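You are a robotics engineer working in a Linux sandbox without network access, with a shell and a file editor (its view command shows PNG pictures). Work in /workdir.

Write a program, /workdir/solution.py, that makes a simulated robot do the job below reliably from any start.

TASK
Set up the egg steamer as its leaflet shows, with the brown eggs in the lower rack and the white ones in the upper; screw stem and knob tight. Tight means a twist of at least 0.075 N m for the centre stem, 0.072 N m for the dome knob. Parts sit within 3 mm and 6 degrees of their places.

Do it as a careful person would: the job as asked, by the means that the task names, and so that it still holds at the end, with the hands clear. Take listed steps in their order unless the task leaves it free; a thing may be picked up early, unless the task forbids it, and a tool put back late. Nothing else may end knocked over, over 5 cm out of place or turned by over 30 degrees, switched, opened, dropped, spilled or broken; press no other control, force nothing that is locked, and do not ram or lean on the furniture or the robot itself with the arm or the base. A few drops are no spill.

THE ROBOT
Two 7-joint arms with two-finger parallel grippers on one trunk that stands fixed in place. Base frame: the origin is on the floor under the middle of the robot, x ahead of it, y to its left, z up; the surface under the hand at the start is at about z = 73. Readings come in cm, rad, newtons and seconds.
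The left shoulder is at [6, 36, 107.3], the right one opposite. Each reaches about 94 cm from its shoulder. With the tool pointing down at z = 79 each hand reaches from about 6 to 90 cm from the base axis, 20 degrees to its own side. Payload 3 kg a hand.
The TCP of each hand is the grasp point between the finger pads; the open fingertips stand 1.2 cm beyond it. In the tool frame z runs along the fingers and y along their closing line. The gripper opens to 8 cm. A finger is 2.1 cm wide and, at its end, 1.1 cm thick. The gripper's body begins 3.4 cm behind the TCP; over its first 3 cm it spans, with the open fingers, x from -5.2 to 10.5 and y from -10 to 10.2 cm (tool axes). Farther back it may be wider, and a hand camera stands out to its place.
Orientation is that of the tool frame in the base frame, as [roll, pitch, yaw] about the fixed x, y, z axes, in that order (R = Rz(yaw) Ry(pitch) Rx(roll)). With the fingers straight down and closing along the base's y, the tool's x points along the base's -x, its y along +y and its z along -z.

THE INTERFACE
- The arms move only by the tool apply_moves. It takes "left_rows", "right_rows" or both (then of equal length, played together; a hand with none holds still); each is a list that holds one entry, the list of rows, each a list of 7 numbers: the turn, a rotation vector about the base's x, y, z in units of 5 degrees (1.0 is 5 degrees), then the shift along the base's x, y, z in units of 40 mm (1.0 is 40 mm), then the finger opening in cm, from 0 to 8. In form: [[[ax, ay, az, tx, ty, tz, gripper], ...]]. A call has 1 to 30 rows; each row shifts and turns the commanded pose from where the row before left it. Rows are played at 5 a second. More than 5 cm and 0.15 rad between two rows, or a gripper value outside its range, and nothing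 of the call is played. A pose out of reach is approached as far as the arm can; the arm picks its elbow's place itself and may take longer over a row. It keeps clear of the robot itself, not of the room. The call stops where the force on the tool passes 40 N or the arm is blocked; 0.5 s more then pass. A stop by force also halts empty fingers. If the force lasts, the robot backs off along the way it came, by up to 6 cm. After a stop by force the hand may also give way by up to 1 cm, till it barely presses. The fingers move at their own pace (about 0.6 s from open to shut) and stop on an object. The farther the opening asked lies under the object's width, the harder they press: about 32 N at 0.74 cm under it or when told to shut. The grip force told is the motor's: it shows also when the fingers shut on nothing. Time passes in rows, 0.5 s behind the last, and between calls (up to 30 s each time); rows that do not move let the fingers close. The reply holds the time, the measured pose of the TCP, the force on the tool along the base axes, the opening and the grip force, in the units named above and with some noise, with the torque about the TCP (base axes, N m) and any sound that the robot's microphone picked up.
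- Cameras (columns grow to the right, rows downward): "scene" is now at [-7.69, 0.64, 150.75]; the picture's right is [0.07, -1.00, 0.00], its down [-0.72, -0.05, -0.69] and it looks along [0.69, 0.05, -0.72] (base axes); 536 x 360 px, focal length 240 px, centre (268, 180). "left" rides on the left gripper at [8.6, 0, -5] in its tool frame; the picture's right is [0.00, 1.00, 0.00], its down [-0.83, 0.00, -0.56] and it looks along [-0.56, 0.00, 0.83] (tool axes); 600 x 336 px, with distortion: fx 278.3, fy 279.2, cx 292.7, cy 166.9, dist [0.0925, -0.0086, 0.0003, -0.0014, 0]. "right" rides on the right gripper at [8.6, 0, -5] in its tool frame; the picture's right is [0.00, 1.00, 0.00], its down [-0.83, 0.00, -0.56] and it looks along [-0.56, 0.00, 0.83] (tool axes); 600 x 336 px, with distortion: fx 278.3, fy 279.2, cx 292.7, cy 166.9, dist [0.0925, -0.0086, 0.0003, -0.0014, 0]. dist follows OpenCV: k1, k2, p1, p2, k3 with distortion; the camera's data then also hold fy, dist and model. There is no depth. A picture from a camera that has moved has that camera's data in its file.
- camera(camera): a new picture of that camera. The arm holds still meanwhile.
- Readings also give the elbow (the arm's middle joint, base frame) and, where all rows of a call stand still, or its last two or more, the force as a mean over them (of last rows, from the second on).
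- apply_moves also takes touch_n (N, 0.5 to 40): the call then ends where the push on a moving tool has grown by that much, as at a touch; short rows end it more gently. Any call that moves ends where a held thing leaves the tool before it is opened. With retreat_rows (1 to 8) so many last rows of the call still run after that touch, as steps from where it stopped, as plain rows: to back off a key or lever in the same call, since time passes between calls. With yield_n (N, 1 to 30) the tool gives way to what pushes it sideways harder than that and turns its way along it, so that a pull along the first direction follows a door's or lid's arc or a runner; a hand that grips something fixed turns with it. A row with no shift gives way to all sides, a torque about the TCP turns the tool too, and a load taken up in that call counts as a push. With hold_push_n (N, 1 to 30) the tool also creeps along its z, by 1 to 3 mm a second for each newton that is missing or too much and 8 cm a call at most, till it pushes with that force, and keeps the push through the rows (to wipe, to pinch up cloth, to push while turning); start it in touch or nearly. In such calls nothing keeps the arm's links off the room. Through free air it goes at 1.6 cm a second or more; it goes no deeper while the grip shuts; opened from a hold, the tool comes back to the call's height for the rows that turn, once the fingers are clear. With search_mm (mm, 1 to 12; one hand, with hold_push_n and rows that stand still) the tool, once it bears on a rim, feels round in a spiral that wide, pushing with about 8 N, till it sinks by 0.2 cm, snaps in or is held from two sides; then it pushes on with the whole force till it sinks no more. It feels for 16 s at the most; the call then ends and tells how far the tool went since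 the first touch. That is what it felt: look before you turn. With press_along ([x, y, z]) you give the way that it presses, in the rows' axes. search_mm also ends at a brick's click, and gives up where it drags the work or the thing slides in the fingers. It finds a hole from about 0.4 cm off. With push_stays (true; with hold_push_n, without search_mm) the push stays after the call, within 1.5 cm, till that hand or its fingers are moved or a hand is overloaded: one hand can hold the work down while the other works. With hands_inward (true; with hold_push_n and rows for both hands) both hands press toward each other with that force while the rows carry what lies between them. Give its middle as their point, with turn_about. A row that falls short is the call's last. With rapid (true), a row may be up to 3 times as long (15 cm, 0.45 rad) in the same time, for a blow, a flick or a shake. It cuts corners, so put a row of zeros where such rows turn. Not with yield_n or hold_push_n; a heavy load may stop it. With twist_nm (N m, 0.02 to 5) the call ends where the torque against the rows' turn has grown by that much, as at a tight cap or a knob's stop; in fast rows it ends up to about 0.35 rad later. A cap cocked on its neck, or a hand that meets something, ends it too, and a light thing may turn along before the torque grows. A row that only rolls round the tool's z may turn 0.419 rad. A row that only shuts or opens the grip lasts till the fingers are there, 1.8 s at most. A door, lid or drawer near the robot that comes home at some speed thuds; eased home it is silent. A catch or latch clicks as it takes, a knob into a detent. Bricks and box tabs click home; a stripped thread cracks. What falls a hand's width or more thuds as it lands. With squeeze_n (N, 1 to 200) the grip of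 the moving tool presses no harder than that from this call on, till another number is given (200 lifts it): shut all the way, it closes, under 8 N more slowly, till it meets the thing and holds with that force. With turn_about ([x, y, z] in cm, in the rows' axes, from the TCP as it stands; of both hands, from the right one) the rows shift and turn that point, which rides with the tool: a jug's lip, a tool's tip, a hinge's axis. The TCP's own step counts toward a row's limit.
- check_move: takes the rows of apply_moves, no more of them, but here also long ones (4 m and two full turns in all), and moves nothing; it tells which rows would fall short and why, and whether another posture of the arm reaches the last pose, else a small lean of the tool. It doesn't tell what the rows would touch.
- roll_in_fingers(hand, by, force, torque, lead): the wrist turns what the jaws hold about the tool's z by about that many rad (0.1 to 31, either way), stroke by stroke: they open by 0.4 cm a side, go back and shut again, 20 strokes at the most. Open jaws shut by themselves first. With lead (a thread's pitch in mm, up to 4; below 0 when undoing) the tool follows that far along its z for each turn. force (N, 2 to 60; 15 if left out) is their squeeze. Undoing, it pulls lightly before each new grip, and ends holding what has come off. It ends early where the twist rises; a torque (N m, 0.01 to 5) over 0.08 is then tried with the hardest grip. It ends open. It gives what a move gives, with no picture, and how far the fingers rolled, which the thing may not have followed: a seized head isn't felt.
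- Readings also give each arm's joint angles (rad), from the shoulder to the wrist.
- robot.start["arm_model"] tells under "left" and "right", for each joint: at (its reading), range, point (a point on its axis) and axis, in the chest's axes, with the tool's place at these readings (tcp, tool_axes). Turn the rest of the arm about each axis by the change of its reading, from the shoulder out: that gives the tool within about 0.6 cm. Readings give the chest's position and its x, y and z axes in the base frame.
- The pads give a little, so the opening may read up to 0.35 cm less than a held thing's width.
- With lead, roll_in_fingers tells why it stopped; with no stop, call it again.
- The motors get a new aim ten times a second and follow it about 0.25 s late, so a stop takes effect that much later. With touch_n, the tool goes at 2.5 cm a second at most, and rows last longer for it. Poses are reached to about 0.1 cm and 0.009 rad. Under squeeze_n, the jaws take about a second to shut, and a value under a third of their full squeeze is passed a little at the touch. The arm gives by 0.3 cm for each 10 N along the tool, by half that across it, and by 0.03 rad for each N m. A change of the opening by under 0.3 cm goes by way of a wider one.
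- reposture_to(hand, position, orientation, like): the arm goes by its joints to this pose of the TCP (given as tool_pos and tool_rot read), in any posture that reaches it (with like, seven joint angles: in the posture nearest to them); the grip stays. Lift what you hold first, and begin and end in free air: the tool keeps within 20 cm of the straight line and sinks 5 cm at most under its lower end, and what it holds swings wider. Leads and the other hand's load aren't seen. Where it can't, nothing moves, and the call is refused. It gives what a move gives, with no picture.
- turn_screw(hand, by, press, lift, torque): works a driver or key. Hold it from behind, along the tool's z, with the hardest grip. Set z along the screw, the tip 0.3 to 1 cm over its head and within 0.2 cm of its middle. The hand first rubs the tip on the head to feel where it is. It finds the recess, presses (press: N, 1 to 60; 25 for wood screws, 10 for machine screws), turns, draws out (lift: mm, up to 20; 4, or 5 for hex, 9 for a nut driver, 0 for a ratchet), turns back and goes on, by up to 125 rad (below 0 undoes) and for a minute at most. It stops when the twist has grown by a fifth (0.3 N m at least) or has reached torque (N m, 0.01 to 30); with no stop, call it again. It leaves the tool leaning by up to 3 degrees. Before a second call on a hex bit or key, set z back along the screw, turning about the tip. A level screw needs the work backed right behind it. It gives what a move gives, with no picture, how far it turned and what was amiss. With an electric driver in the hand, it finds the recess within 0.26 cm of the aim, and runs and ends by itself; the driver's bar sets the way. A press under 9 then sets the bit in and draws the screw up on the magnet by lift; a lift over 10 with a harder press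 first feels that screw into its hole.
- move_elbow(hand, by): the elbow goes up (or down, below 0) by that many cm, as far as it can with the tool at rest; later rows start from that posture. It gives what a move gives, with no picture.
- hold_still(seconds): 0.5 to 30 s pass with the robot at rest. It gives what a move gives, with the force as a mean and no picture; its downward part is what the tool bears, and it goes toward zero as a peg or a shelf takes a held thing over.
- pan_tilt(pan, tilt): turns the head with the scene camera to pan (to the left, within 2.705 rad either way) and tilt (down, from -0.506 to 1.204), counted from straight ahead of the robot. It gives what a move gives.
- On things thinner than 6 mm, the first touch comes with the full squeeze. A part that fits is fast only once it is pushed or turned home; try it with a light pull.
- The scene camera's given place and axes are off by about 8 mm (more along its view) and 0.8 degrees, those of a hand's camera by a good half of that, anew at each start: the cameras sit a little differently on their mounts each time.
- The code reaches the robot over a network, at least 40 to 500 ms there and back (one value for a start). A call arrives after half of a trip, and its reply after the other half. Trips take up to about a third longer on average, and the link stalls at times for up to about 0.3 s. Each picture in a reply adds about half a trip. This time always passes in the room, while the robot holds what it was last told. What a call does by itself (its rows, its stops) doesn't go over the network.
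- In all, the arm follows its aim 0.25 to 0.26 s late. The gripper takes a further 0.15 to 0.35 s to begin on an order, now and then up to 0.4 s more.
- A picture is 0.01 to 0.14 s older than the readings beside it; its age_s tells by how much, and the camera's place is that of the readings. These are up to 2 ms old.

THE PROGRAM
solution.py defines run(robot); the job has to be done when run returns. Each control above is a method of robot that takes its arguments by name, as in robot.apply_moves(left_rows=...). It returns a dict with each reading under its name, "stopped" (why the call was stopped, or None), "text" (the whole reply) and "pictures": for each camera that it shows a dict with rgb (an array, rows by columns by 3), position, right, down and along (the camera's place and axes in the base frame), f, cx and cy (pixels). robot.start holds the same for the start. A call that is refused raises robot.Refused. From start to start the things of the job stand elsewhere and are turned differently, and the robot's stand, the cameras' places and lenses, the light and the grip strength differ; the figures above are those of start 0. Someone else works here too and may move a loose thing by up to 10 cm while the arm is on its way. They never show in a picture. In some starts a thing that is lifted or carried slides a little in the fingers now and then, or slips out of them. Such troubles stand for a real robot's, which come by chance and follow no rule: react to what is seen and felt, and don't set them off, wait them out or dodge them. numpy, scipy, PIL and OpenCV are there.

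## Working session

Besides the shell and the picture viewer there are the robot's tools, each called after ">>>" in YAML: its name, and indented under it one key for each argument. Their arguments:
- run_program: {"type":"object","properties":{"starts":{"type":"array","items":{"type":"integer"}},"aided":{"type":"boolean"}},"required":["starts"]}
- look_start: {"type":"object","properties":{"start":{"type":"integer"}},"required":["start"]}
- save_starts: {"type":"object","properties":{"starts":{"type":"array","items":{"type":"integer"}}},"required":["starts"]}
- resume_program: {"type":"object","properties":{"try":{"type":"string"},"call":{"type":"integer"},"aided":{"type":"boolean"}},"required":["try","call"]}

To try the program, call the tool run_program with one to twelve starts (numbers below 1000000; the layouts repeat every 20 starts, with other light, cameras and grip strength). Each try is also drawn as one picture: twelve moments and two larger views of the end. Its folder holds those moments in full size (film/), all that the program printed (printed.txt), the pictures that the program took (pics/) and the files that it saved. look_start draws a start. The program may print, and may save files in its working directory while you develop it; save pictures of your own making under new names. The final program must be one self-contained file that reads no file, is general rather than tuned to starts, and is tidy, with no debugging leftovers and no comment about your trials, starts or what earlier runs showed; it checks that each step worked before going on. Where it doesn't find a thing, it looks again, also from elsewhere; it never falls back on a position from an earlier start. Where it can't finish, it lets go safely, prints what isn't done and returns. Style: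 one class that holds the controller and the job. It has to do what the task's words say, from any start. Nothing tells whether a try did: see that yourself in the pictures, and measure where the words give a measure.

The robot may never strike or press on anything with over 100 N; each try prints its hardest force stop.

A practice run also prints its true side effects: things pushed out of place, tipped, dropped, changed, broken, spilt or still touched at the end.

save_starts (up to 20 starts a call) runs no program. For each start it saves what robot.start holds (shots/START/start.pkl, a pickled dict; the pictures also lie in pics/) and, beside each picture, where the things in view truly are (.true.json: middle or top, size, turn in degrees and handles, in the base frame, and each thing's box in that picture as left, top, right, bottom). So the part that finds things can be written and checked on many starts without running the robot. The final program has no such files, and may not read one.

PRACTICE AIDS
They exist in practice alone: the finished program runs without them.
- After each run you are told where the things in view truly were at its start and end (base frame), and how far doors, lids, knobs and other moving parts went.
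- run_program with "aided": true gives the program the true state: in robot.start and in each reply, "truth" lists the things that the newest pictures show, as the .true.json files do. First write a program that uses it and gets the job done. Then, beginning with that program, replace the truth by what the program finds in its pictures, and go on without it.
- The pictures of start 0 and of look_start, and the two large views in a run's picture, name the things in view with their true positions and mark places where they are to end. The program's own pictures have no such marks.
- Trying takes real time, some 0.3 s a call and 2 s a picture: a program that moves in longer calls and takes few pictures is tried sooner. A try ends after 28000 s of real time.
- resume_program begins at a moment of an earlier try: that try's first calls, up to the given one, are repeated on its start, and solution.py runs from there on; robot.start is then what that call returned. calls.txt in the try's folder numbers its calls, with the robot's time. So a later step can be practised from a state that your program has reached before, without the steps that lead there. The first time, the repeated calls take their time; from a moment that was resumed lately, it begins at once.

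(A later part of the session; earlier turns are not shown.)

View /workdir/dev/v.png

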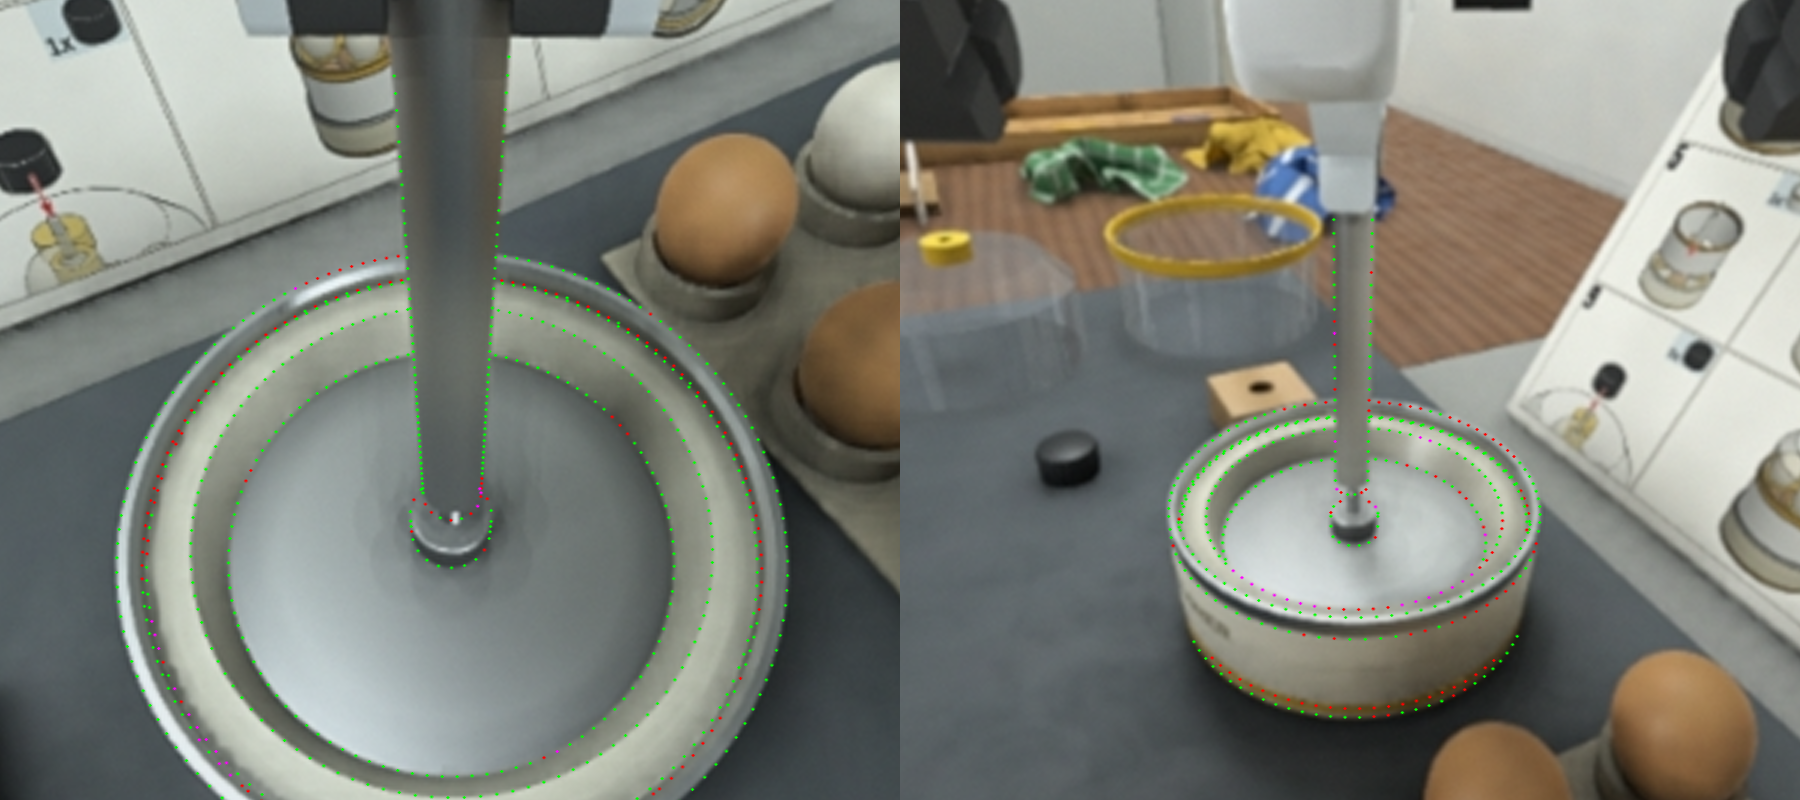

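```bash
cd /workdir && wc -l src/* dev/*.py && cat dev/mk.sh
```

```text
   294 src/a_head.py
   302 src/b_vision.py
   128 src/c_motion.py
   419 src/d_job.py
     7 dev/c2.py
    46 dev/calib_sift.py
    14 dev/e1.py
    33 dev/e10.py
    21 dev/e11.py
    64 dev/e12.py
    36 dev/e13.py
    46 dev/e2.py
    24 dev/e3.py
    22 dev/e30.py
    19 dev/e4.py
    18 dev/e5.py
    28 dev/e6.py
    57 dev/e7.py
    25 dev/e8.py
    24 dev/e9.py
     6 dev/ed.py
     7 dev/f1.py
     8 dev/f2.py
    19 dev/geo.py
    18 dev/layouts.py
    63 dev/lib.py
    17 dev/mont.py
    50 dev/off.py
    34 dev/prof.py
     7 dev/s1.py
    11 dev/t1.py
    38 dev/t2.py
    14 dev/t3.py
    18 dev/t4.py
    22 dev/t5.py
    15 dev/t6.py
    15 dev/t7.py
    12 dev/t8.py
    48 dev/tail_dev.py
  2049 total
#!/bin/bash
# mk.sh EXP [STATE.pkl] : dev build ; mk.sh final : final build
cd /workdir
if [ "$1" = final ]; then cat src/[a-z]_*.py > solution.py; else cat src/[a-y]_*.py dev/tail_dev.py $1 > solution.py
if [ -n "$2" ]; then python -c "print('STATE=',repr(open('$2','rb').read()))" >> solution.py; else echo "STATE=None" >> solution.py; fi; fi
python -c "import ast;ast.parse(open('/workdir/solution.py').read())" && wc -l solution.py
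```

```bash
cd /workdir && cat src/a_head.py
```

```text
"""Assemble the egg steamer: stem, rack, brown eggs, riser, rack, white eggs, dome, knob.

Every part is described by a few solids of revolution. The same solids serve to find and
measure the parts in pictures (by their outlines) and to keep the hands clear of them.
Lengths are in cm, angles in degrees unless a name or a comment says otherwise.
"""
from functools import lru_cache
from types import SimpleNamespace as Record

import cv2
import numpy as np
from scipy.spatial.transform import Rotation

# An outline is an edge in one of these tones, with the part on the stronger side.
YELLOW, BROWN, LIGHT, DARK, WHITE, ANY = range(6)
REVERSED = np.array([0, 0.4, 0, 0, 0.3, 1])  # how much an edge of the opposite sense counts

TABLE_HEIGHT = 73.0
WORK_CENTRE, WORK_HALF = (64.0, 0.0), (25.0, 54.0)  # the part of the table that the hands can work on
EGG_RADIUS, EGG_HALF, EGG_TAPER = 2.1, 2.8, 0.085
NEST_RADIUS = 4.28
NESTS = [NEST_RADIUS * np.array([x, y]) / np.sqrt(2) for x, y in ((1, 1), (1, -1), (-1, 1), (-1, -1))]

# Tubes of each part above its foot: inner and outer radius, bottom, top, tone (None: no outline), centre.
TUBES = {
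    'base': [(0, 7.5, 0.3, 3.6, None), (6.15, 7.5, 3.6, 4.95, None), (7.25, 7.6, 5.0, 5.65, ANY),
             (0, 1.0, 3.6, 4.55, ANY), (0, 0.3, 4.55, 5.6, None)],
    'stem': [(0, 0.67, 0, 13.25, ANY), (0, 0.27, 13.25, 16.05, ANY)],
    'holder': [(0.8, 3.2, 0, 2.8, None)],
    'rack': [(6.17, 6.58, 0.16, 0.42, YELLOW), (0.7, 2.07, 0.2, 0.42, YELLOW), (0.7, 1.19, 0.25, 6.36, YELLOW)]
            + [(1.66, 2.25, 0.14, 0.42, YELLOW, nest) for nest in NESTS],
    'cup': [(1.7, 2.35, 0, 1.8, None)],
    'riser': [(7.25, 7.47, 6.1, 7.1, YELLOW)],
    'dome': [(0.35, 1.37, 7.1, 8.33, YELLOW)],
    'knob': [(0, 1.56, 0.05, 1.72, DARK)],
}
# Clear walls: in the way of the hands, but not of the view.
GLASS = {'riser': [(6.85, 7.15, 0, 6.5)], 'dome': [(0, 7.15, 0, 6.0), (0, 5.8, 6.0, 7.1)]}
# Circles drawn on a face: radius, height, the face's normal and the way to the weaker side (both r, z), tone.
LINES = {
    'base': [(7.5, 1.05, (1, 0), (0, -1), YELLOW), (7.5, 1.5, (1, 0), (0, 1), YELLOW),
             (5.6, 3.6, (0, 1), (1, 0), ANY), (6.17, 4.98, (0, 1), (-1, 0), LIGHT),
             (7.15, 5.0, (0, 1), (1, 0), LIGHT)],
    'rack': [(0.7, 6.36, (0, 1), (-1, 0), YELLOW)],
    'dome': [(0.35, 8.3, (0, 1), (-1, 0), YELLOW)],
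}
EGG_TONES = {'brown': BROWN, 'white': WHITE}
# Colour in the middle of a part: height, then least and most yellowness, brownness and lightness.
COLOURS = {'brown': (3.0, (-0.05, 0.27, 0.15), (0.35, 0.8, 1.3)),
           'white': (3.0, (-0.12, -0.17, 0.42), (0.15, 0.22, 1.5)),
           'knob': (0.8, (-0.3, -0.35, 0.0), (0.15, 0.2, 0.45))}
# What belongs to the steamer: how many, footprint radius, height of the foot over the board where it waits.
STOCK = {'base': (1, 7.6, 0.0), 'riser': (1, 7.4, 0.0), 'rack': (2, 6.6, 0.0), 'dome': (1, 7.1, 0.0),
         'brown': (4, 2.1, 0.4), 'white': (4, 2.1, 0.4), 'stem': (1, 2.5, 0.3), 'knob': (1, 1.6, 0.0)}

# How each part is held: height of the grip over its foot, the tool's lean, how far the fingers stay back,
# their opening, the part's width, the squeeze (N) and how far it is first lifted.
GRIPS = {kind: Record(**dict(zip(('height', 'lean', 'back', 'opening', 'width', 'squeeze', 'lift'), values)))
         for kind, values in {'stem': (13.1, 0, 0.0, 3.5, 1.28, 25, 3.5),
                              'rack': (5.65, 54, 0.6, 4.5, 2.28, 25, 1.5),
                              'brown': (2.95, 20, 0.6, 5.0, 4.2, 10, 2.5),
                              'white': (2.95, 20, 0.6, 5.0, 4.2, 10, 2.5),
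                              'riser': (5.6, 27, 0.0, 2.6, 0.6, 200, 3.0),
                              'dome': (8.35, 0, 0.0, 4.6, 2.75, 25, 1.5),
                              'knob': (1.55, 0, 0.0, 5.0, 3.1, 20, 1.5)}.items()}
RISER_RADIUS = 7.15

# Heights of the parts' feet over the base's foot in the finished steamer.
STEM_SEAT, LEDGE, UPPER_SEAT, KNOB_SEAT = 4.6, 5.0, 11.4, 19.7
STUD_TOP, STEM_SHOULDER, STEM_TOP = 5.6, 18.1, 20.7
PITCH = 0.1  # of both threads
TESTED_TWIST = 0.095  # N m; 0.075 is asked of the stem and 0.072 of the knob
EGG_SINK = 1.1  # how far an egg's tip hangs under its rack

# The hand without its fingers, as boxes in the tool frame: lowest and highest corner.
HAND_BOXES = np.array([
    [[-3.1, -10.3, -10.0], [3.1, 10.3, -3.4]],
    [[-5.2, -2.0, -9.5], [-3.1, 2.0, -4.5]],
    [[-3.5, -10.3, -10.0], [3.5, 10.3, -4.4]],
    [[-4.8, -4.8, -26.0], [4.8, 4.8, -10.0]],
    [[3.1, -1.2, -10.5], [8.0, 1.2, -7.2]],
    [[7.6, -1.7, -8.0], [10.6, 1.7, -5.0]]])
# Slices of a finger: from z, to z, thickness.
FINGER = ((0.2, 1.2, 1.6), (-0.8, 0.2, 2.0), (-1.8, -0.8, 2.45), (-3.5, -1.8, 2.9))
FINGER_HALF_WIDTH = 1.05

UP = np.array([0.0, 0.0, 1.0])
SIDE = {'left': 1, 'right': -1}
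OTHER = {'left': 'right', 'right': 'left'}


def unit(v):
    return v / np.maximum(np.linalg.norm(v, axis=-1, keepdims=True), 1e-9)


def turn(vector):
    """Rotation matrix of a rotation vector (rad)."""
    return Rotation.from_rotvec(vector).as_matrix()


def turn_of(matrix):
    """Rotation vector (rad) of a rotation matrix."""
    return Rotation.from_matrix(matrix).as_rotvec()


def about_z(degrees):
    return turn(np.radians(degrees) * UP)


def heading(degrees):
    return about_z(degrees)[:, 0]


def tool_axes(yaw, lean=0.0):
    """Fingers down, then swung forward by lean toward the heading yaw; the camera trails low."""
    return about_z(yaw) @ turn([0, -np.radians(lean), 0]) @ np.diag([-1.0, 1.0, -1.0])


def yaw_of(rot):
    """Heading of a tool or a part, within the span that a wrist can turn through."""
    return (np.degrees(np.arctan2(-rot[0, 1], rot[1, 1])) + 235) % 360 - 235


def tilt_of(rot):
    return np.degrees(np.arccos(np.clip(rot[2, 2], -1, 1)))


def wrap(degrees, period=360):
    return (degrees + period / 2) % period - period / 2


def righting(axis):
    """The least rotation that makes an axis point up."""
    return turn(unit(np.cross(axis, UP)) * np.arccos(np.clip(axis[2], -1, 1)))


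def backed_off(pose, distance):
    return pose[0] - distance * pose[1][:, 2], pose[1]


def level_distance(one, other):
    return np.hypot(*(one - other)[:2])


def apart_from(parts, *these):
    return [part for part in parts if not any(part is this for this in these)]


def poses_between(start, end, step, swing):
    """Poses (place, axes) up to end, at most step cm and swing rad apart."""
    slew = wrap(yaw_of(end[1]) - yaw_of(start[1]))
    if abs(slew) > 45:
        slew = yaw_of(end[1]) - yaw_of(start[1])
    tip = turn_of(about_z(-slew) @ end[1] @ start[1].T)
    angle = np.linalg.norm(tip + np.radians(slew) * UP)
    count = int(np.ceil(max(np.linalg.norm(end[0] - start[0]) / step, angle / swing, 1)))
    return [(start[0] + t * (end[0] - start[0]), about_z(t * slew) @ turn(t * tip) @ start[1])
            for t in np.arange(1, count + 1) / count]


def new_part(kind, pos, yaw=0.0):
    return Record(kind=kind, pos=np.array(pos, float), rot=about_z(yaw), placed=False)


def outline(part, eye, focal):
    """Points of a part's outline as seen from eye: places, tangents, outward directions and tones."""
    eye = (eye - part.pos) @ part.rot
    spacing = max(4.0 * np.linalg.norm(eye - 3 * UP) / focal, 0.1)
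    pieces = []

    def add(points, tangents, outward, tone):
        pieces.append((points, np.broadcast_to(tangents, points.shape), np.broadcast_to(outward, points.shape),
                       np.full(len(points), tone)))

    def spokes(radius):
        angles = np.linspace(0, 2 * np.pi, int(np.clip(2 * np.pi * radius / spacing, 14, 140)), endpoint=False)
        return np.stack([np.cos(angles), np.sin(angles), 0 * angles], axis=1)

    if part.kind in EGG_TONES:
        radii = np.array([EGG_RADIUS, EGG_RADIUS, EGG_HALF])
        seen_from = (eye - EGG_HALF * UP) / radii
        far = seen_from @ seen_from
        first = unit(np.cross(seen_from, [0.01, 0.02, 1.0]))
        plane = np.array([first, unit(np.cross(seen_from, first)), unit(seen_from)])
        ring = spokes(1.5 * EGG_HALF) @ plane
        sphere = seen_from / far + np.sqrt(max(1 - 1 / far, 0)) * ring
        shell = sphere * radii * (1 + EGG_TAPER * sphere[:, 2:] * [1, 1, 0])
        add(shell + EGG_HALF * UP, np.roll(shell, 1, axis=0) - np.roll(shell, -1, axis=0), sphere / radii,
            EGG_TONES[part.kind])
    for inner, outer, bottom, top, tone, *at in TUBES.get(part.kind, []):
        if tone is None:
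            continue
        centre = np.append(at[0] if at else (0.0, 0.0), 0.0)
        rel = eye - centre
        for radius, side in ((outer, 1), (inner, -1))[:2 if inner > 1 else 1]:
            out = spokes(radius)
            wall_seen = side * (out @ rel - radius) > 0
            for z, face in ((top, 1), (bottom, -1)):
                edge = out[wall_seen != (face * (rel[2] - z) > 0)]
                add(centre + radius * edge + z * UP, np.cross(UP, edge), side * edge + face * UP, tone)
        distance = np.hypot(*rel[:2])
        heights = np.arange(bottom + spacing / 2, top - spacing / 4, spacing)
        if distance > outer and len(heights):
            for way in (1, -1):
                out = heading(np.degrees(np.arctan2(rel[1], rel[0]) + way * np.arccos(outer / distance)))
                add(centre + outer * out + heights[:, None] * UP, UP, out, tone)
    for radius, z, normal, weaker, tone in LINES.get(part.kind, []):
        out = spokes(radius)
        points = radius * out + z * UP
        facing = np.sum(unit(eye - points) * (normal[0] * out + normal[1] * UP), axis=1) > 0.15
        out = out[facing]
        add(points[facing], np.cross(UP, out), weaker[0] * out + weaker[1] * UP, tone)
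    points, tangents, outward, tones = (np.concatenate(column) for column in zip(*pieces))
    return points @ part.rot.T + part.pos, unit(tangents) @ part.rot.T, unit(outward) @ part.rot.T, tones


@lru_cache(None)
def tube_table(kind):
    """Inner and outer radius, bottom, top, x and y of a part's tubes."""
    return np.array([[*tube[:4], *(tube[5] if len(tube) > 5 else (0, 0))] for tube in TUBES[kind]]).T


@lru_cache(None)
def bounding_ball(kind):
    """Height of the middle and radius of a ball round a part."""
    middle = surface(kind)[:, 2].max() / 2
    return middle, np.linalg.norm(surface(kind) - middle * UP, axis=1).max() + 0.1


def hidden_by_parts(points, eye, parts):
    """Which points have one of the parts between them and eye."""
    hidden = np.zeros(len(points), bool)
    for part in parts:
        middle, radius = bounding_ball(part.kind)
        to_middle = part.pos + middle * part.rot[:, 2] - eye
        ends = points - eye
        t = np.clip(ends @ to_middle / np.sum(ends ** 2, axis=1), 0, 1)
        near = np.flatnonzero(~hidden & (np.sum((t[:, None] * ends - to_middle) ** 2, axis=1) < radius ** 2))
        if not len(near):
            continue
        start, way = (points[near] - part.pos) @ part.rot, -ends[near] @ part.rot
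        if part.kind in EGG_TONES:
            radii = np.array([EGG_RADIUS, EGG_RADIUS, EGG_HALF])
            start, way = (start - EGG_HALF * UP) / radii, way / radii
            closest = start + np.clip(-np.sum(start * way, axis=1) / np.sum(way ** 2, axis=1), 0, 1)[:, None] * way
            closest[:, :2] /= 1 + EGG_TAPER * closest[:, 2:].clip(-1, 1)
            hidden[near] = np.sum(closest ** 2, axis=1) < 1
            continue
        inner, outer, bottom, top, x, y = tube_table(part.kind)
        x, y = start[:, :1] - x, start[:, 1:2] - y
        square, cross = np.sum(way[:, :2] ** 2, axis=1, keepdims=True) + 1e-9, x * way[:, :1] + y * way[:, 1:2]
        low, high = (((z - start[:, 2:]) / (way[:, 2:] + 1e-9)).clip(0, 1) for z in (bottom, top))
        nearest = np.clip(-cross / square, np.minimum(low, high), np.maximum(low, high))
        first, last, least = (x * x + y * y + t * (2 * cross + t * square) for t in (low, high, nearest))
        hidden[near] = np.any((low != high) & (least < outer ** 2) & (np.maximum(first, last) > inner ** 2), axis=1)
    return hidden


def hidden_by_boxes(points, eye, boxes):
    """Which points have one of the boxes between them and eye (all in one frame)."""
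    enter, leave = 0.0, 1.0
    for k in range(3):
        low, high = ((side[:, k] - eye[k]) / (points[:, k:k + 1] - eye[k] + 1e-9) for side in boxes.transpose(1, 0, 2))
        enter, leave = np.maximum(enter, np.minimum(low, high)), np.minimum(leave, np.maximum(low, high))
    return (leave > enter).any(axis=1)


def finger_boxes(opening):
    boxes = [[[-FINGER_HALF_WIDTH, opening / 2, low], [FINGER_HALF_WIDTH, opening / 2 + thick, high]]
             for low, high, thick in FINGER]
    return np.concatenate([boxes, np.sort(np.multiply(boxes, [1, -1, 1]), axis=1)])


@lru_cache(None)
def surface(kind):
    """Points all over a part, in its own frame."""
    if kind in EGG_TONES:
        circles = [(EGG_RADIUS * np.sin(a) * (1 + EGG_TAPER * np.cos(a)), EGG_HALF * (1 + np.cos(a)), 0, 0)
                   for a in np.linspace(0, np.pi, 13)]
    else:
        circles = [(outer, z, *(rest[1] if len(rest) > 1 else (0, 0)))
                   for _, outer, bottom, top, *rest in TUBES[kind] + GLASS.get(kind, [])
                   for z in np.linspace(bottom, top, 2 + int((top - bottom) / min(outer, 0.9)))]
    return np.array([[x + radius * np.cos(a), y + radius * np.sin(a), z] for radius, z, x, y in circles
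                     for a in np.linspace(0, 2 * np.pi, 8 + int(8 * radius), endpoint=False)])


def gap_to_boxes(points, pose, boxes):
    """Least distance from points to boxes that are given in the frame of pose; below 0 inside."""
    local = ((points - pose[0]) @ pose[1])[:, None]
    beyond = np.maximum(boxes[:, 0] - local, local - boxes[:, 1])
    return np.min(np.linalg.norm(beyond.clip(0), axis=-1) + beyond.max(axis=-1).clip(None, 0), initial=99.0)
```

```bash
cd /workdir && cat src/b_vision.py
```

```text
class SteamerJob:
    """The controller and the job."""

    def __init__(self, robot):
        self.robot = robot
        self.readings = dict(robot.start)
        self.openings = {hand: float(np.clip(robot.start[f'{hand}_width'], 0, 8)) for hand in SIDE}
        self.postures = {hand: list(robot.start[f'{hand}_joint angles']) for hand in SIDE}
        self.wrist_ranges = {hand: robot.start['arm_model'][hand]['range'][6] for hand in SIDE}
        self.sights = {hand: np.array([picture['position'] - self.pose(hand)[0], picture['along']]) @ self.pose(hand)[1]
                       for hand, picture in robot.start['pictures'].items() if hand in SIDE}
        self.mounts = {hand: np.zeros(6) for hand in SIDE}
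        self.parts = []
        self.base = None
        self.grip = None
        self.floor = TABLE_HEIGHT + 1.0

    # ------------------------------------------------------------------ pictures

    def make_view(self, camera, picture, hands):
        """A picture with its tones and its camera; hands lists each hand's place, axes and opening."""
        rgb = picture['rgb'].astype(np.float32)
        pixels = rgb[::4, ::4].reshape(-1, 3)
        pixels = pixels[(pixels.min(axis=1) > 20) & (pixels.max(axis=1) < 245)]
        grey = np.median(pixels / pixels.mean(axis=1, keepdims=True), axis=0)
        red, green, blue = cv2.split(cv2.GaussianBlur(rgb / (255 * grey).astype(np.float32), (0, 0), 0.6))
        light = (red + green + blue) / 3
        axes = np.array([picture['right'], picture['down'], picture['along']], float).T
        return Record(camera=camera, hands=hands, maps={}, place=np.array(picture['position'], float),
                      axes=Rotation.from_matrix(axes).as_matrix(), size=np.array(light.shape[::-1]),
                      focal=np.array([picture['f'], picture.get('fy', picture['f'])], float),
                      centre=np.array([picture['cx'], picture['cy']], float),
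                      lens=np.array(picture.get('dist', np.zeros(5)), float),
                      tones=[1.5 * green - blue - 0.5 * red, red - 0.5 * (green + blue), light, -light, light, light])

    def eye(self, view):
        """Place and axes of a view's camera, with the error of its mount taken out."""
        mount = self.mounts[view.camera]
        return view.place + view.axes @ mount[:3], view.axes @ turn(mount[3:])

    def project(self, view, points):
        """Pixels of points; those outside the lens's field land far off the picture."""
        place, axes = self.eye(view)
        x, y, depth = axes.T @ np.reshape(points - place, (-1, 3)).T
        x, y = (np.clip(side / np.maximum(depth, 1e-3), -2, 2) for side in (x, y))
        k1, k2, p1, p2, k3 = view.lens
        square = x * x + y * y
        gain = 1 + square * (k1 + square * (k2 + square * k3))
        gain += 2 * (p1 * y + p2 * x)
        bent = np.array([x * gain + p2 * square, y * gain + p1 * square])
        return np.reshape(bent.T * view.focal + view.centre, (*np.shape(points)[:-1], 2))

    def in_picture(self, view, pixels, margin=3):
        column, row = pixels[..., 0], pixels[..., 1]
        return (column > margin) & (row > margin) & (column < view.size[0] - 1 - margin) \
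            & (row < view.size[1] - 1 - margin)

    def hidden_by_hands(self, view, points):
        eye = self.eye(view)[0]
        hidden = np.zeros(len(points), bool)
        for hand, (place, axes, opening) in view.hands.items():
            boxes = np.concatenate([finger_boxes(opening), HAND_BOXES[:2 if hand == view.camera else None]])
            hidden |= hidden_by_boxes((points - place) @ axes, (eye - place) @ axes, boxes)
        return hidden

    def visible_outline(self, view, part, others):
        """The outline points that a view can see: places, pixels, outward normals in the picture, tones."""
        eye = self.eye(view)[0]
        points, tangents, outward, tones = outline(part, eye, view.focal[0])
        normals = unit(np.cross(tangents, eye - points))
        normals *= np.sign(np.sum(normals * outward, axis=1, keepdims=True))
        pixels = self.project(view, points)
        seen = self.in_picture(view, pixels)
        beside = (points + 0.07 * normals + 0.2 * unit(eye - points))[seen]
        seen[seen] = ~(hidden_by_parts(beside, eye, others) | self.hidden_by_hands(view, beside))
        points, pixels = points[seen], pixels[seen]
        along = unit(self.project(view, points + 0.01 * tangents[seen]) - pixels)
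        across = along[:, ::-1] * [1, -1]
        away = self.project(view, points + 0.01 * normals[seen]) - pixels
        return points, pixels, across * np.sign(np.sum(across * away, axis=1, keepdims=True)), tones[seen]

    def find_edges(self, view, pixels, normals, tones, reach):
        """For each outline point the offset (px) of the best edge along its normal, and its strength."""
        steps = np.arange(-reach - 1, reach + 1.01, 0.5)
        profiles = np.zeros((len(pixels), len(steps)), np.float32)
        for tone in np.unique(tones):
            rows = tones == tone
            for slide in (-1.2, 0, 1.2):
                spots = (pixels[rows] + slide * normals[rows, ::-1] * [1, -1])[:, None] \
                    + steps[:, None] * normals[rows, None]
                profiles[rows] += cv2.remap(view.tones[tone], spots.astype(np.float32), None, cv2.INTER_CUBIC,
                                            borderMode=cv2.BORDER_REPLICATE) / 3
        fall = profiles[:, :-2] - profiles[:, 2:]
        fall = np.maximum(fall, -fall * REVERSED[tones, None])
        before, middle, after = fall[:, :-2], fall[:, 1:-1], fall[:, 2:]
        offsets = steps[2:-2]
        merit = np.sqrt(np.clip(middle, 0, 0.15)) * np.exp(-(offsets / reach) ** 2) \
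            * ((middle >= before) & (middle > after) & (middle > 0.01))
        at = np.arange(len(pixels)), merit.argmax(axis=1)
        nudge = 0.25 * (before[at] - after[at]) / np.minimum(before[at] - 2 * middle[at] + after[at], -1e-6)
        return offsets[at[1]] + nudge.clip(-0.5, 0.5), middle[at] * (merit[at] > 0)

    def fit(self, views, groups, others=(), reaches=(5, 3.5, 2.5, 2, 2), calibrate=False):
        """Move groups of parts till their outlines lie on the edges in the views.

        Each group is a list of parts that move as one, with the spread (three shifts in cm, three turns
        in degrees, base axes) that is likely for it. With calibrate the cameras' mounts are fitted too.
        Each part is left with how many of its outline points were in sight and what share met an edge.
        """
        everything = [part for parts, _ in groups for part in parts]
        everything += apart_from(others, *everything)
        cameras = sorted({view.camera for view in views}) if calibrate else []
        spread = np.concatenate([spread for _, spread in groups] + [[0.5] * 3 + [0.6] * 3] * len(cameras))
        spread = spread * np.tile([1, 1, 1] + [np.radians(1)] * 3, len(spread) // 6)
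        moved = np.concatenate([np.zeros(6 * len(groups))] + [self.mounts[camera] for camera in cameras])
        for reach in reaches:
            rows, gaps, weights, slacks, owners = [np.zeros((0, len(spread)))], [[]], [[]], [[]], []
            pivots = [parts[0].pos + 3 * parts[0].rot[:, 2] for parts, _ in groups]
            for view in views:
                place, axes = self.eye(view)
                for index, (parts, _) in enumerate(groups):
                    for part in parts:
                        if part.kind in ('cup', 'holder'):
                            continue
                        points, pixels, normals, tones = self.visible_outline(view, part, everything)
                        if not len(points):
                            continue
                        gap, strength = self.find_edges(view, pixels, normals, tones, reach)
                        pull = np.stack([np.sum((self.project(view, points + 0.01 * axis) - pixels) * normals, axis=1)
                                         for axis in np.eye(3)], axis=1) / 0.01
                        row = np.zeros((len(points), len(spread)))
                        row[:, 6 * index:6 * index + 6] = np.hstack([pull, np.cross(points - pivots[index], pull)])
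                        if calibrate:
                            at = 6 * (len(groups) + cameras.index(view.camera))
                            row[:, at:at + 6] = -np.hstack([pull @ axes, np.cross(points - place, pull) @ axes])
                        rows.append(row)
                        gaps.append(gap)
                        weights.append(np.minimum(strength / 0.05, 1))
                        slacks.append(np.maximum(0.07 * np.linalg.norm(pull, axis=1), 0.9))
                        owners += [id(part)] * len(points)
            rows, gaps, weights, slacks = map(np.concatenate, (rows, gaps, weights, slacks))
            step, stiffness = np.zeros(len(spread)), 1 / np.maximum(spread, 1e-5) ** 2
            for width in np.geomspace(reach, max(0.2 * reach, 0.45), 6):
                weighted = rows.T * (weights / (1 + ((gaps - rows @ step) / width) ** 2) ** 2)
                step = np.linalg.solve(weighted @ rows + np.diag(stiffness), weighted @ gaps - stiffness * moved)
            moved += step
            met = (weights > 0) & (np.abs(gaps - rows @ step) < slacks)
            for (parts, _), pivot, change in zip(groups, pivots, step.reshape(-1, 6)):
                for part in parts:
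                    part.pos = pivot + change[:3] + turn(change[3:]) @ (part.pos - pivot)
                    part.rot = turn(change[3:]) @ part.rot
                    mine = np.array(owners) == id(part)
                    part.sighted, part.share = int(np.sum(mine)), np.sum(met & mine) / max(np.sum(mine), 1)
            for camera, mount in zip(cameras, moved[6 * len(groups):].reshape(-1, 6)):
                self.mounts[camera] = mount.copy()

    def edge_maps(self, view, tone):
        """For each of 16 directions, how well an edge of that tone falls off toward it near each pixel."""
        cache = view.maps
        if tone not in cache:
            slope_x, slope_y = (-cv2.Sobel(view.tones[tone], cv2.CV_32F, *order, scale=1 / 8)
                                for order in ((1, 0), (0, 1)))
            size = np.hypot(slope_x, slope_y) + 1e-6
            strength = np.clip((size - 0.006) / (0.015 if tone >= LIGHT else 0.025), 0, 1)
            maps = []
            for angle in np.arange(16) * np.pi / 8:
                agree = (slope_x * float(np.cos(angle)) + slope_y * float(np.sin(angle))) / size
                agree = np.clip(((np.abs(agree) if tone == ANY else agree) - 0.8) / 0.16, 0, 1)
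                maps.append(cv2.GaussianBlur(strength * agree, (0, 0), 0.8))
            cache[tone] = (255 * np.array(maps)).astype(np.uint8)
        return cache[tone]

    def match_map(self, views, sample, centre, half, step):
        """How well a part like sample matches the views at each spot of a grid round centre."""
        tile = 24
        counts = [int(np.ceil(2 * side / step / tile)) for side in half]
        xs, ys = (middle + step * (np.arange(count * tile) - count * tile / 2) for middle, count in zip(centre, counts))
        total, sighted = np.zeros((2, len(xs), len(ys)))
        for view, i, j in ((v, i, j) for v in views for i in range(counts[0]) for j in range(counts[1])):
            cell = np.s_[i * tile:(i + 1) * tile, j * tile:(j + 1) * tile]
            spots = np.stack(np.meshgrid(xs[cell[0]], ys[cell[1]], sample.pos[2], indexing='ij'), axis=-1)
            spots = spots.reshape(-1, 1, 3)
            shown = self.in_picture(view, self.project(view, spots[:, 0] + 2 * UP), -20)
            if not shown.any():
                continue
            part = Record(kind=sample.kind, rot=sample.rot, pos=spots[shown, 0].mean(axis=0))
            wide = Record(**{**vars(view), 'hands': {}, 'size': view.size + 600, 'centre': view.centre + 300})
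            points, _, normals, tones = self.visible_outline(wide, part, [part])
            if len(points) < 8:
                continue
            chosen = np.linspace(0, len(points) - 1, min(len(points), 90)).astype(int)
            points, normals, tones = points[chosen], normals[chosen], tones[chosen]
            pixels = self.project(view, points - part.pos + spots)
            inside = self.in_picture(view, pixels, 1)
            column, row = np.moveaxis(np.rint(pixels).astype(int) * inside[..., None], -1, 0)
            way = np.rint(np.arctan2(normals[:, 1], normals[:, 0]) * 8 / np.pi).astype(int) % 16
            match = np.zeros(inside.shape)
            for tone in np.unique(tones):
                mine = tones == tone
                match[:, mine] = self.edge_maps(view, tone)[way[mine], row[:, mine], column[:, mine]] / 255
            inside &= ~self.hand_mask(view)[row, column]
            total[cell] += (match * inside).mean(axis=1).reshape(tile, tile)
            sighted[cell] += inside.mean(axis=1).reshape(tile, tile)
        return xs, ys, total / (np.maximum(sighted, 0.6) + 0.1)

    def hand_mask(self, view):
        """The pixels that a hand's own fingers cover."""
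        if not hasattr(view, 'mask'):
            mask = np.zeros(view.size[::-1], np.uint8)
            if view.camera in view.hands:
                place, axes, opening = view.hands[view.camera]
                for box in finger_boxes(opening):
                    corners = np.stack(np.meshgrid(*box.T), axis=-1).reshape(-1, 3)
                    pixels = self.project(view, place + corners @ axes.T)
                    cv2.fillConvexPoly(mask, cv2.convexHull(pixels.astype(np.int32)), 1)
            view.mask = mask > 0
        return view.mask

    def colour_fits(self, views, part):
        if part.kind not in COLOURS:
            return True
        height, least, most = COLOURS[part.kind]
        middle, samples = part.pos + height * part.rot[:, 2], []
        for view in views:
            pixel = self.project(view, middle)
            if self.in_picture(view, pixel, 5) and not self.hidden_by_hands(view, middle[None])[0]:
                column, row = np.rint(pixel).astype(int)
                yellow, brown, light = (np.percentile(tone[row - 4:row + 5, column - 4:column + 5], 35)
                                        for tone in view.tones[:3])
                samples.append([yellow / (light + 0.02), brown / (light + 0.02), light])
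        return np.sum(np.all((np.reshape(samples, (-1, 3)) > least) & (np.reshape(samples, (-1, 3)) < most), axis=1)) \
            > 0.45 * len(samples)

    def search(self, views, kind, known, count=1, centre=WORK_CENTRE, half=WORK_HALF, height=None, least=0.25):
        """The best matches for an upright part that stands clear of the known ones, best first."""
        _, radius, rise = STOCK[kind]
        height = self.floor + rise if height is None else height
        xs, ys, match = self.match_map(views, new_part(kind, [0, 0, height]), centre, half, 0.3)

        def rule_out(place, distance):
            match[np.hypot(xs[:, None] - place[0], ys - place[1]) < distance] = 0

        for other in known:
            if other.kind in STOCK:
                rule_out(other.pos, STOCK[other.kind][1] + radius - 1.5)
        found = []
        while len(found) < count and match.max() > least:
            i, j = np.unravel_index(match.argmax(), match.shape)
            part = new_part(kind, [xs[i], ys[j], height])
            part.match = match[i, j]
            rule_out(part.pos, 1.5)
            if self.colour_fits(views, part):
                found.append(part)
                rule_out(part.pos, 2 * radius - 1.0)
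                if kind == 'rack':
                    self.find_rack_yaw(views, part)
        return found

    def find_rack_yaw(self, views, rack):
        trials = [new_part('rack', rack.pos, yaw) for yaw in range(-45, 45, 15)]
        for trial in trials:
            self.fit(views[:2], [([trial], (0.3, 0.3, 0.3, 0.1, 0.1, 8))], reaches=(3, 2))
        best = max(trials, key=lambda trial: trial.share * trial.sighted)
        rack.rot = about_z(yaw_of(best.rot))

    def calibrate(self, views):
        """Find the error of one camera's mount from the large parts that it sees, and return those."""
        marks, centre = [], np.add(WORK_CENTRE, (0, 20 * SIDE[views[0].camera]))
        for kind in ('base', 'riser', 'rack'):
            marks += self.search(views[:1], kind, marks, STOCK[kind][0], centre, (21, 32), least=0.42)
        groups = [([mark], (1, 1, 1, 0.01, 0.01, 5 * (mark.kind == 'rack'))) for mark in marks]
        for count in range(1, len(views) + 1 if marks else 0):
            self.fit(views[:count], groups, reaches=(6, 4, 2.5), calibrate=True)
        return [mark for mark in marks if mark.share > 0.55]

    def identify(self, views, kind, known, count, centre, half, height=None):
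        """Up to count parts of a kind, chosen among the best matches by how well their outlines fit."""
        found = self.search(views[::2] if len(views) > 4 else views, kind, known, count + 3, centre, half, height)
        for part in found:
            self.fit(views, [([part], (0.4, 0.4, 0.1, 0.01, 0.01, 4 * (kind == 'rack')))], known, reaches=(4, 2.5, 2))
        found = [part for part in found if part.share > 0.55 and part.sighted > 20]
        return sorted(found, key=lambda part: -part.share - part.match)[:count]

    def read_base_yaw(self, views):
        """The base's heading from the lettering on its wall, which marks its front; None if it isn't seen."""
        out = np.array([heading(angle) for angle in range(360)])
        ink, weight = np.zeros((2, 360))
        for view in views:
            eye = self.eye(view)[0]
            wall = self.base.pos + 7.5 * out[:, None] + np.multiply.outer([2.2, 2.5, 3.1, 3.35, 3.6, 4.2, 4.4], UP)
            pixels = self.project(view, wall)
            light = cv2.remap(view.tones[LIGHT], pixels.astype(np.float32), None, cv2.INTER_LINEAR)
            lifted = wall[:, 0] + 0.3 * out
            seen = self.in_picture(view, pixels).all(axis=1) & ~hidden_by_parts(lifted, eye, self.parts) \
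                & ~self.hidden_by_hands(view, lifted)
            facing = seen * np.clip(np.sum(unit(eye - lifted) * out, axis=1) - 0.3, 0, None)
            ink += facing * (1 - light[:, 2:5].mean(axis=1) / (light[:, [0, 1, 5, 6]].mean(axis=1) + 0.01))
            weight += facing
        ink = (weight > 0.1) * (np.clip(ink / (weight + 1e-6), 0, 0.14) - 0.06)
        lettered = sum(np.roll(ink, shift) for shift in range(-29, 31))
        return wrap(lettered.argmax() - 181.0) if lettered.max() > 1.5 else None
```

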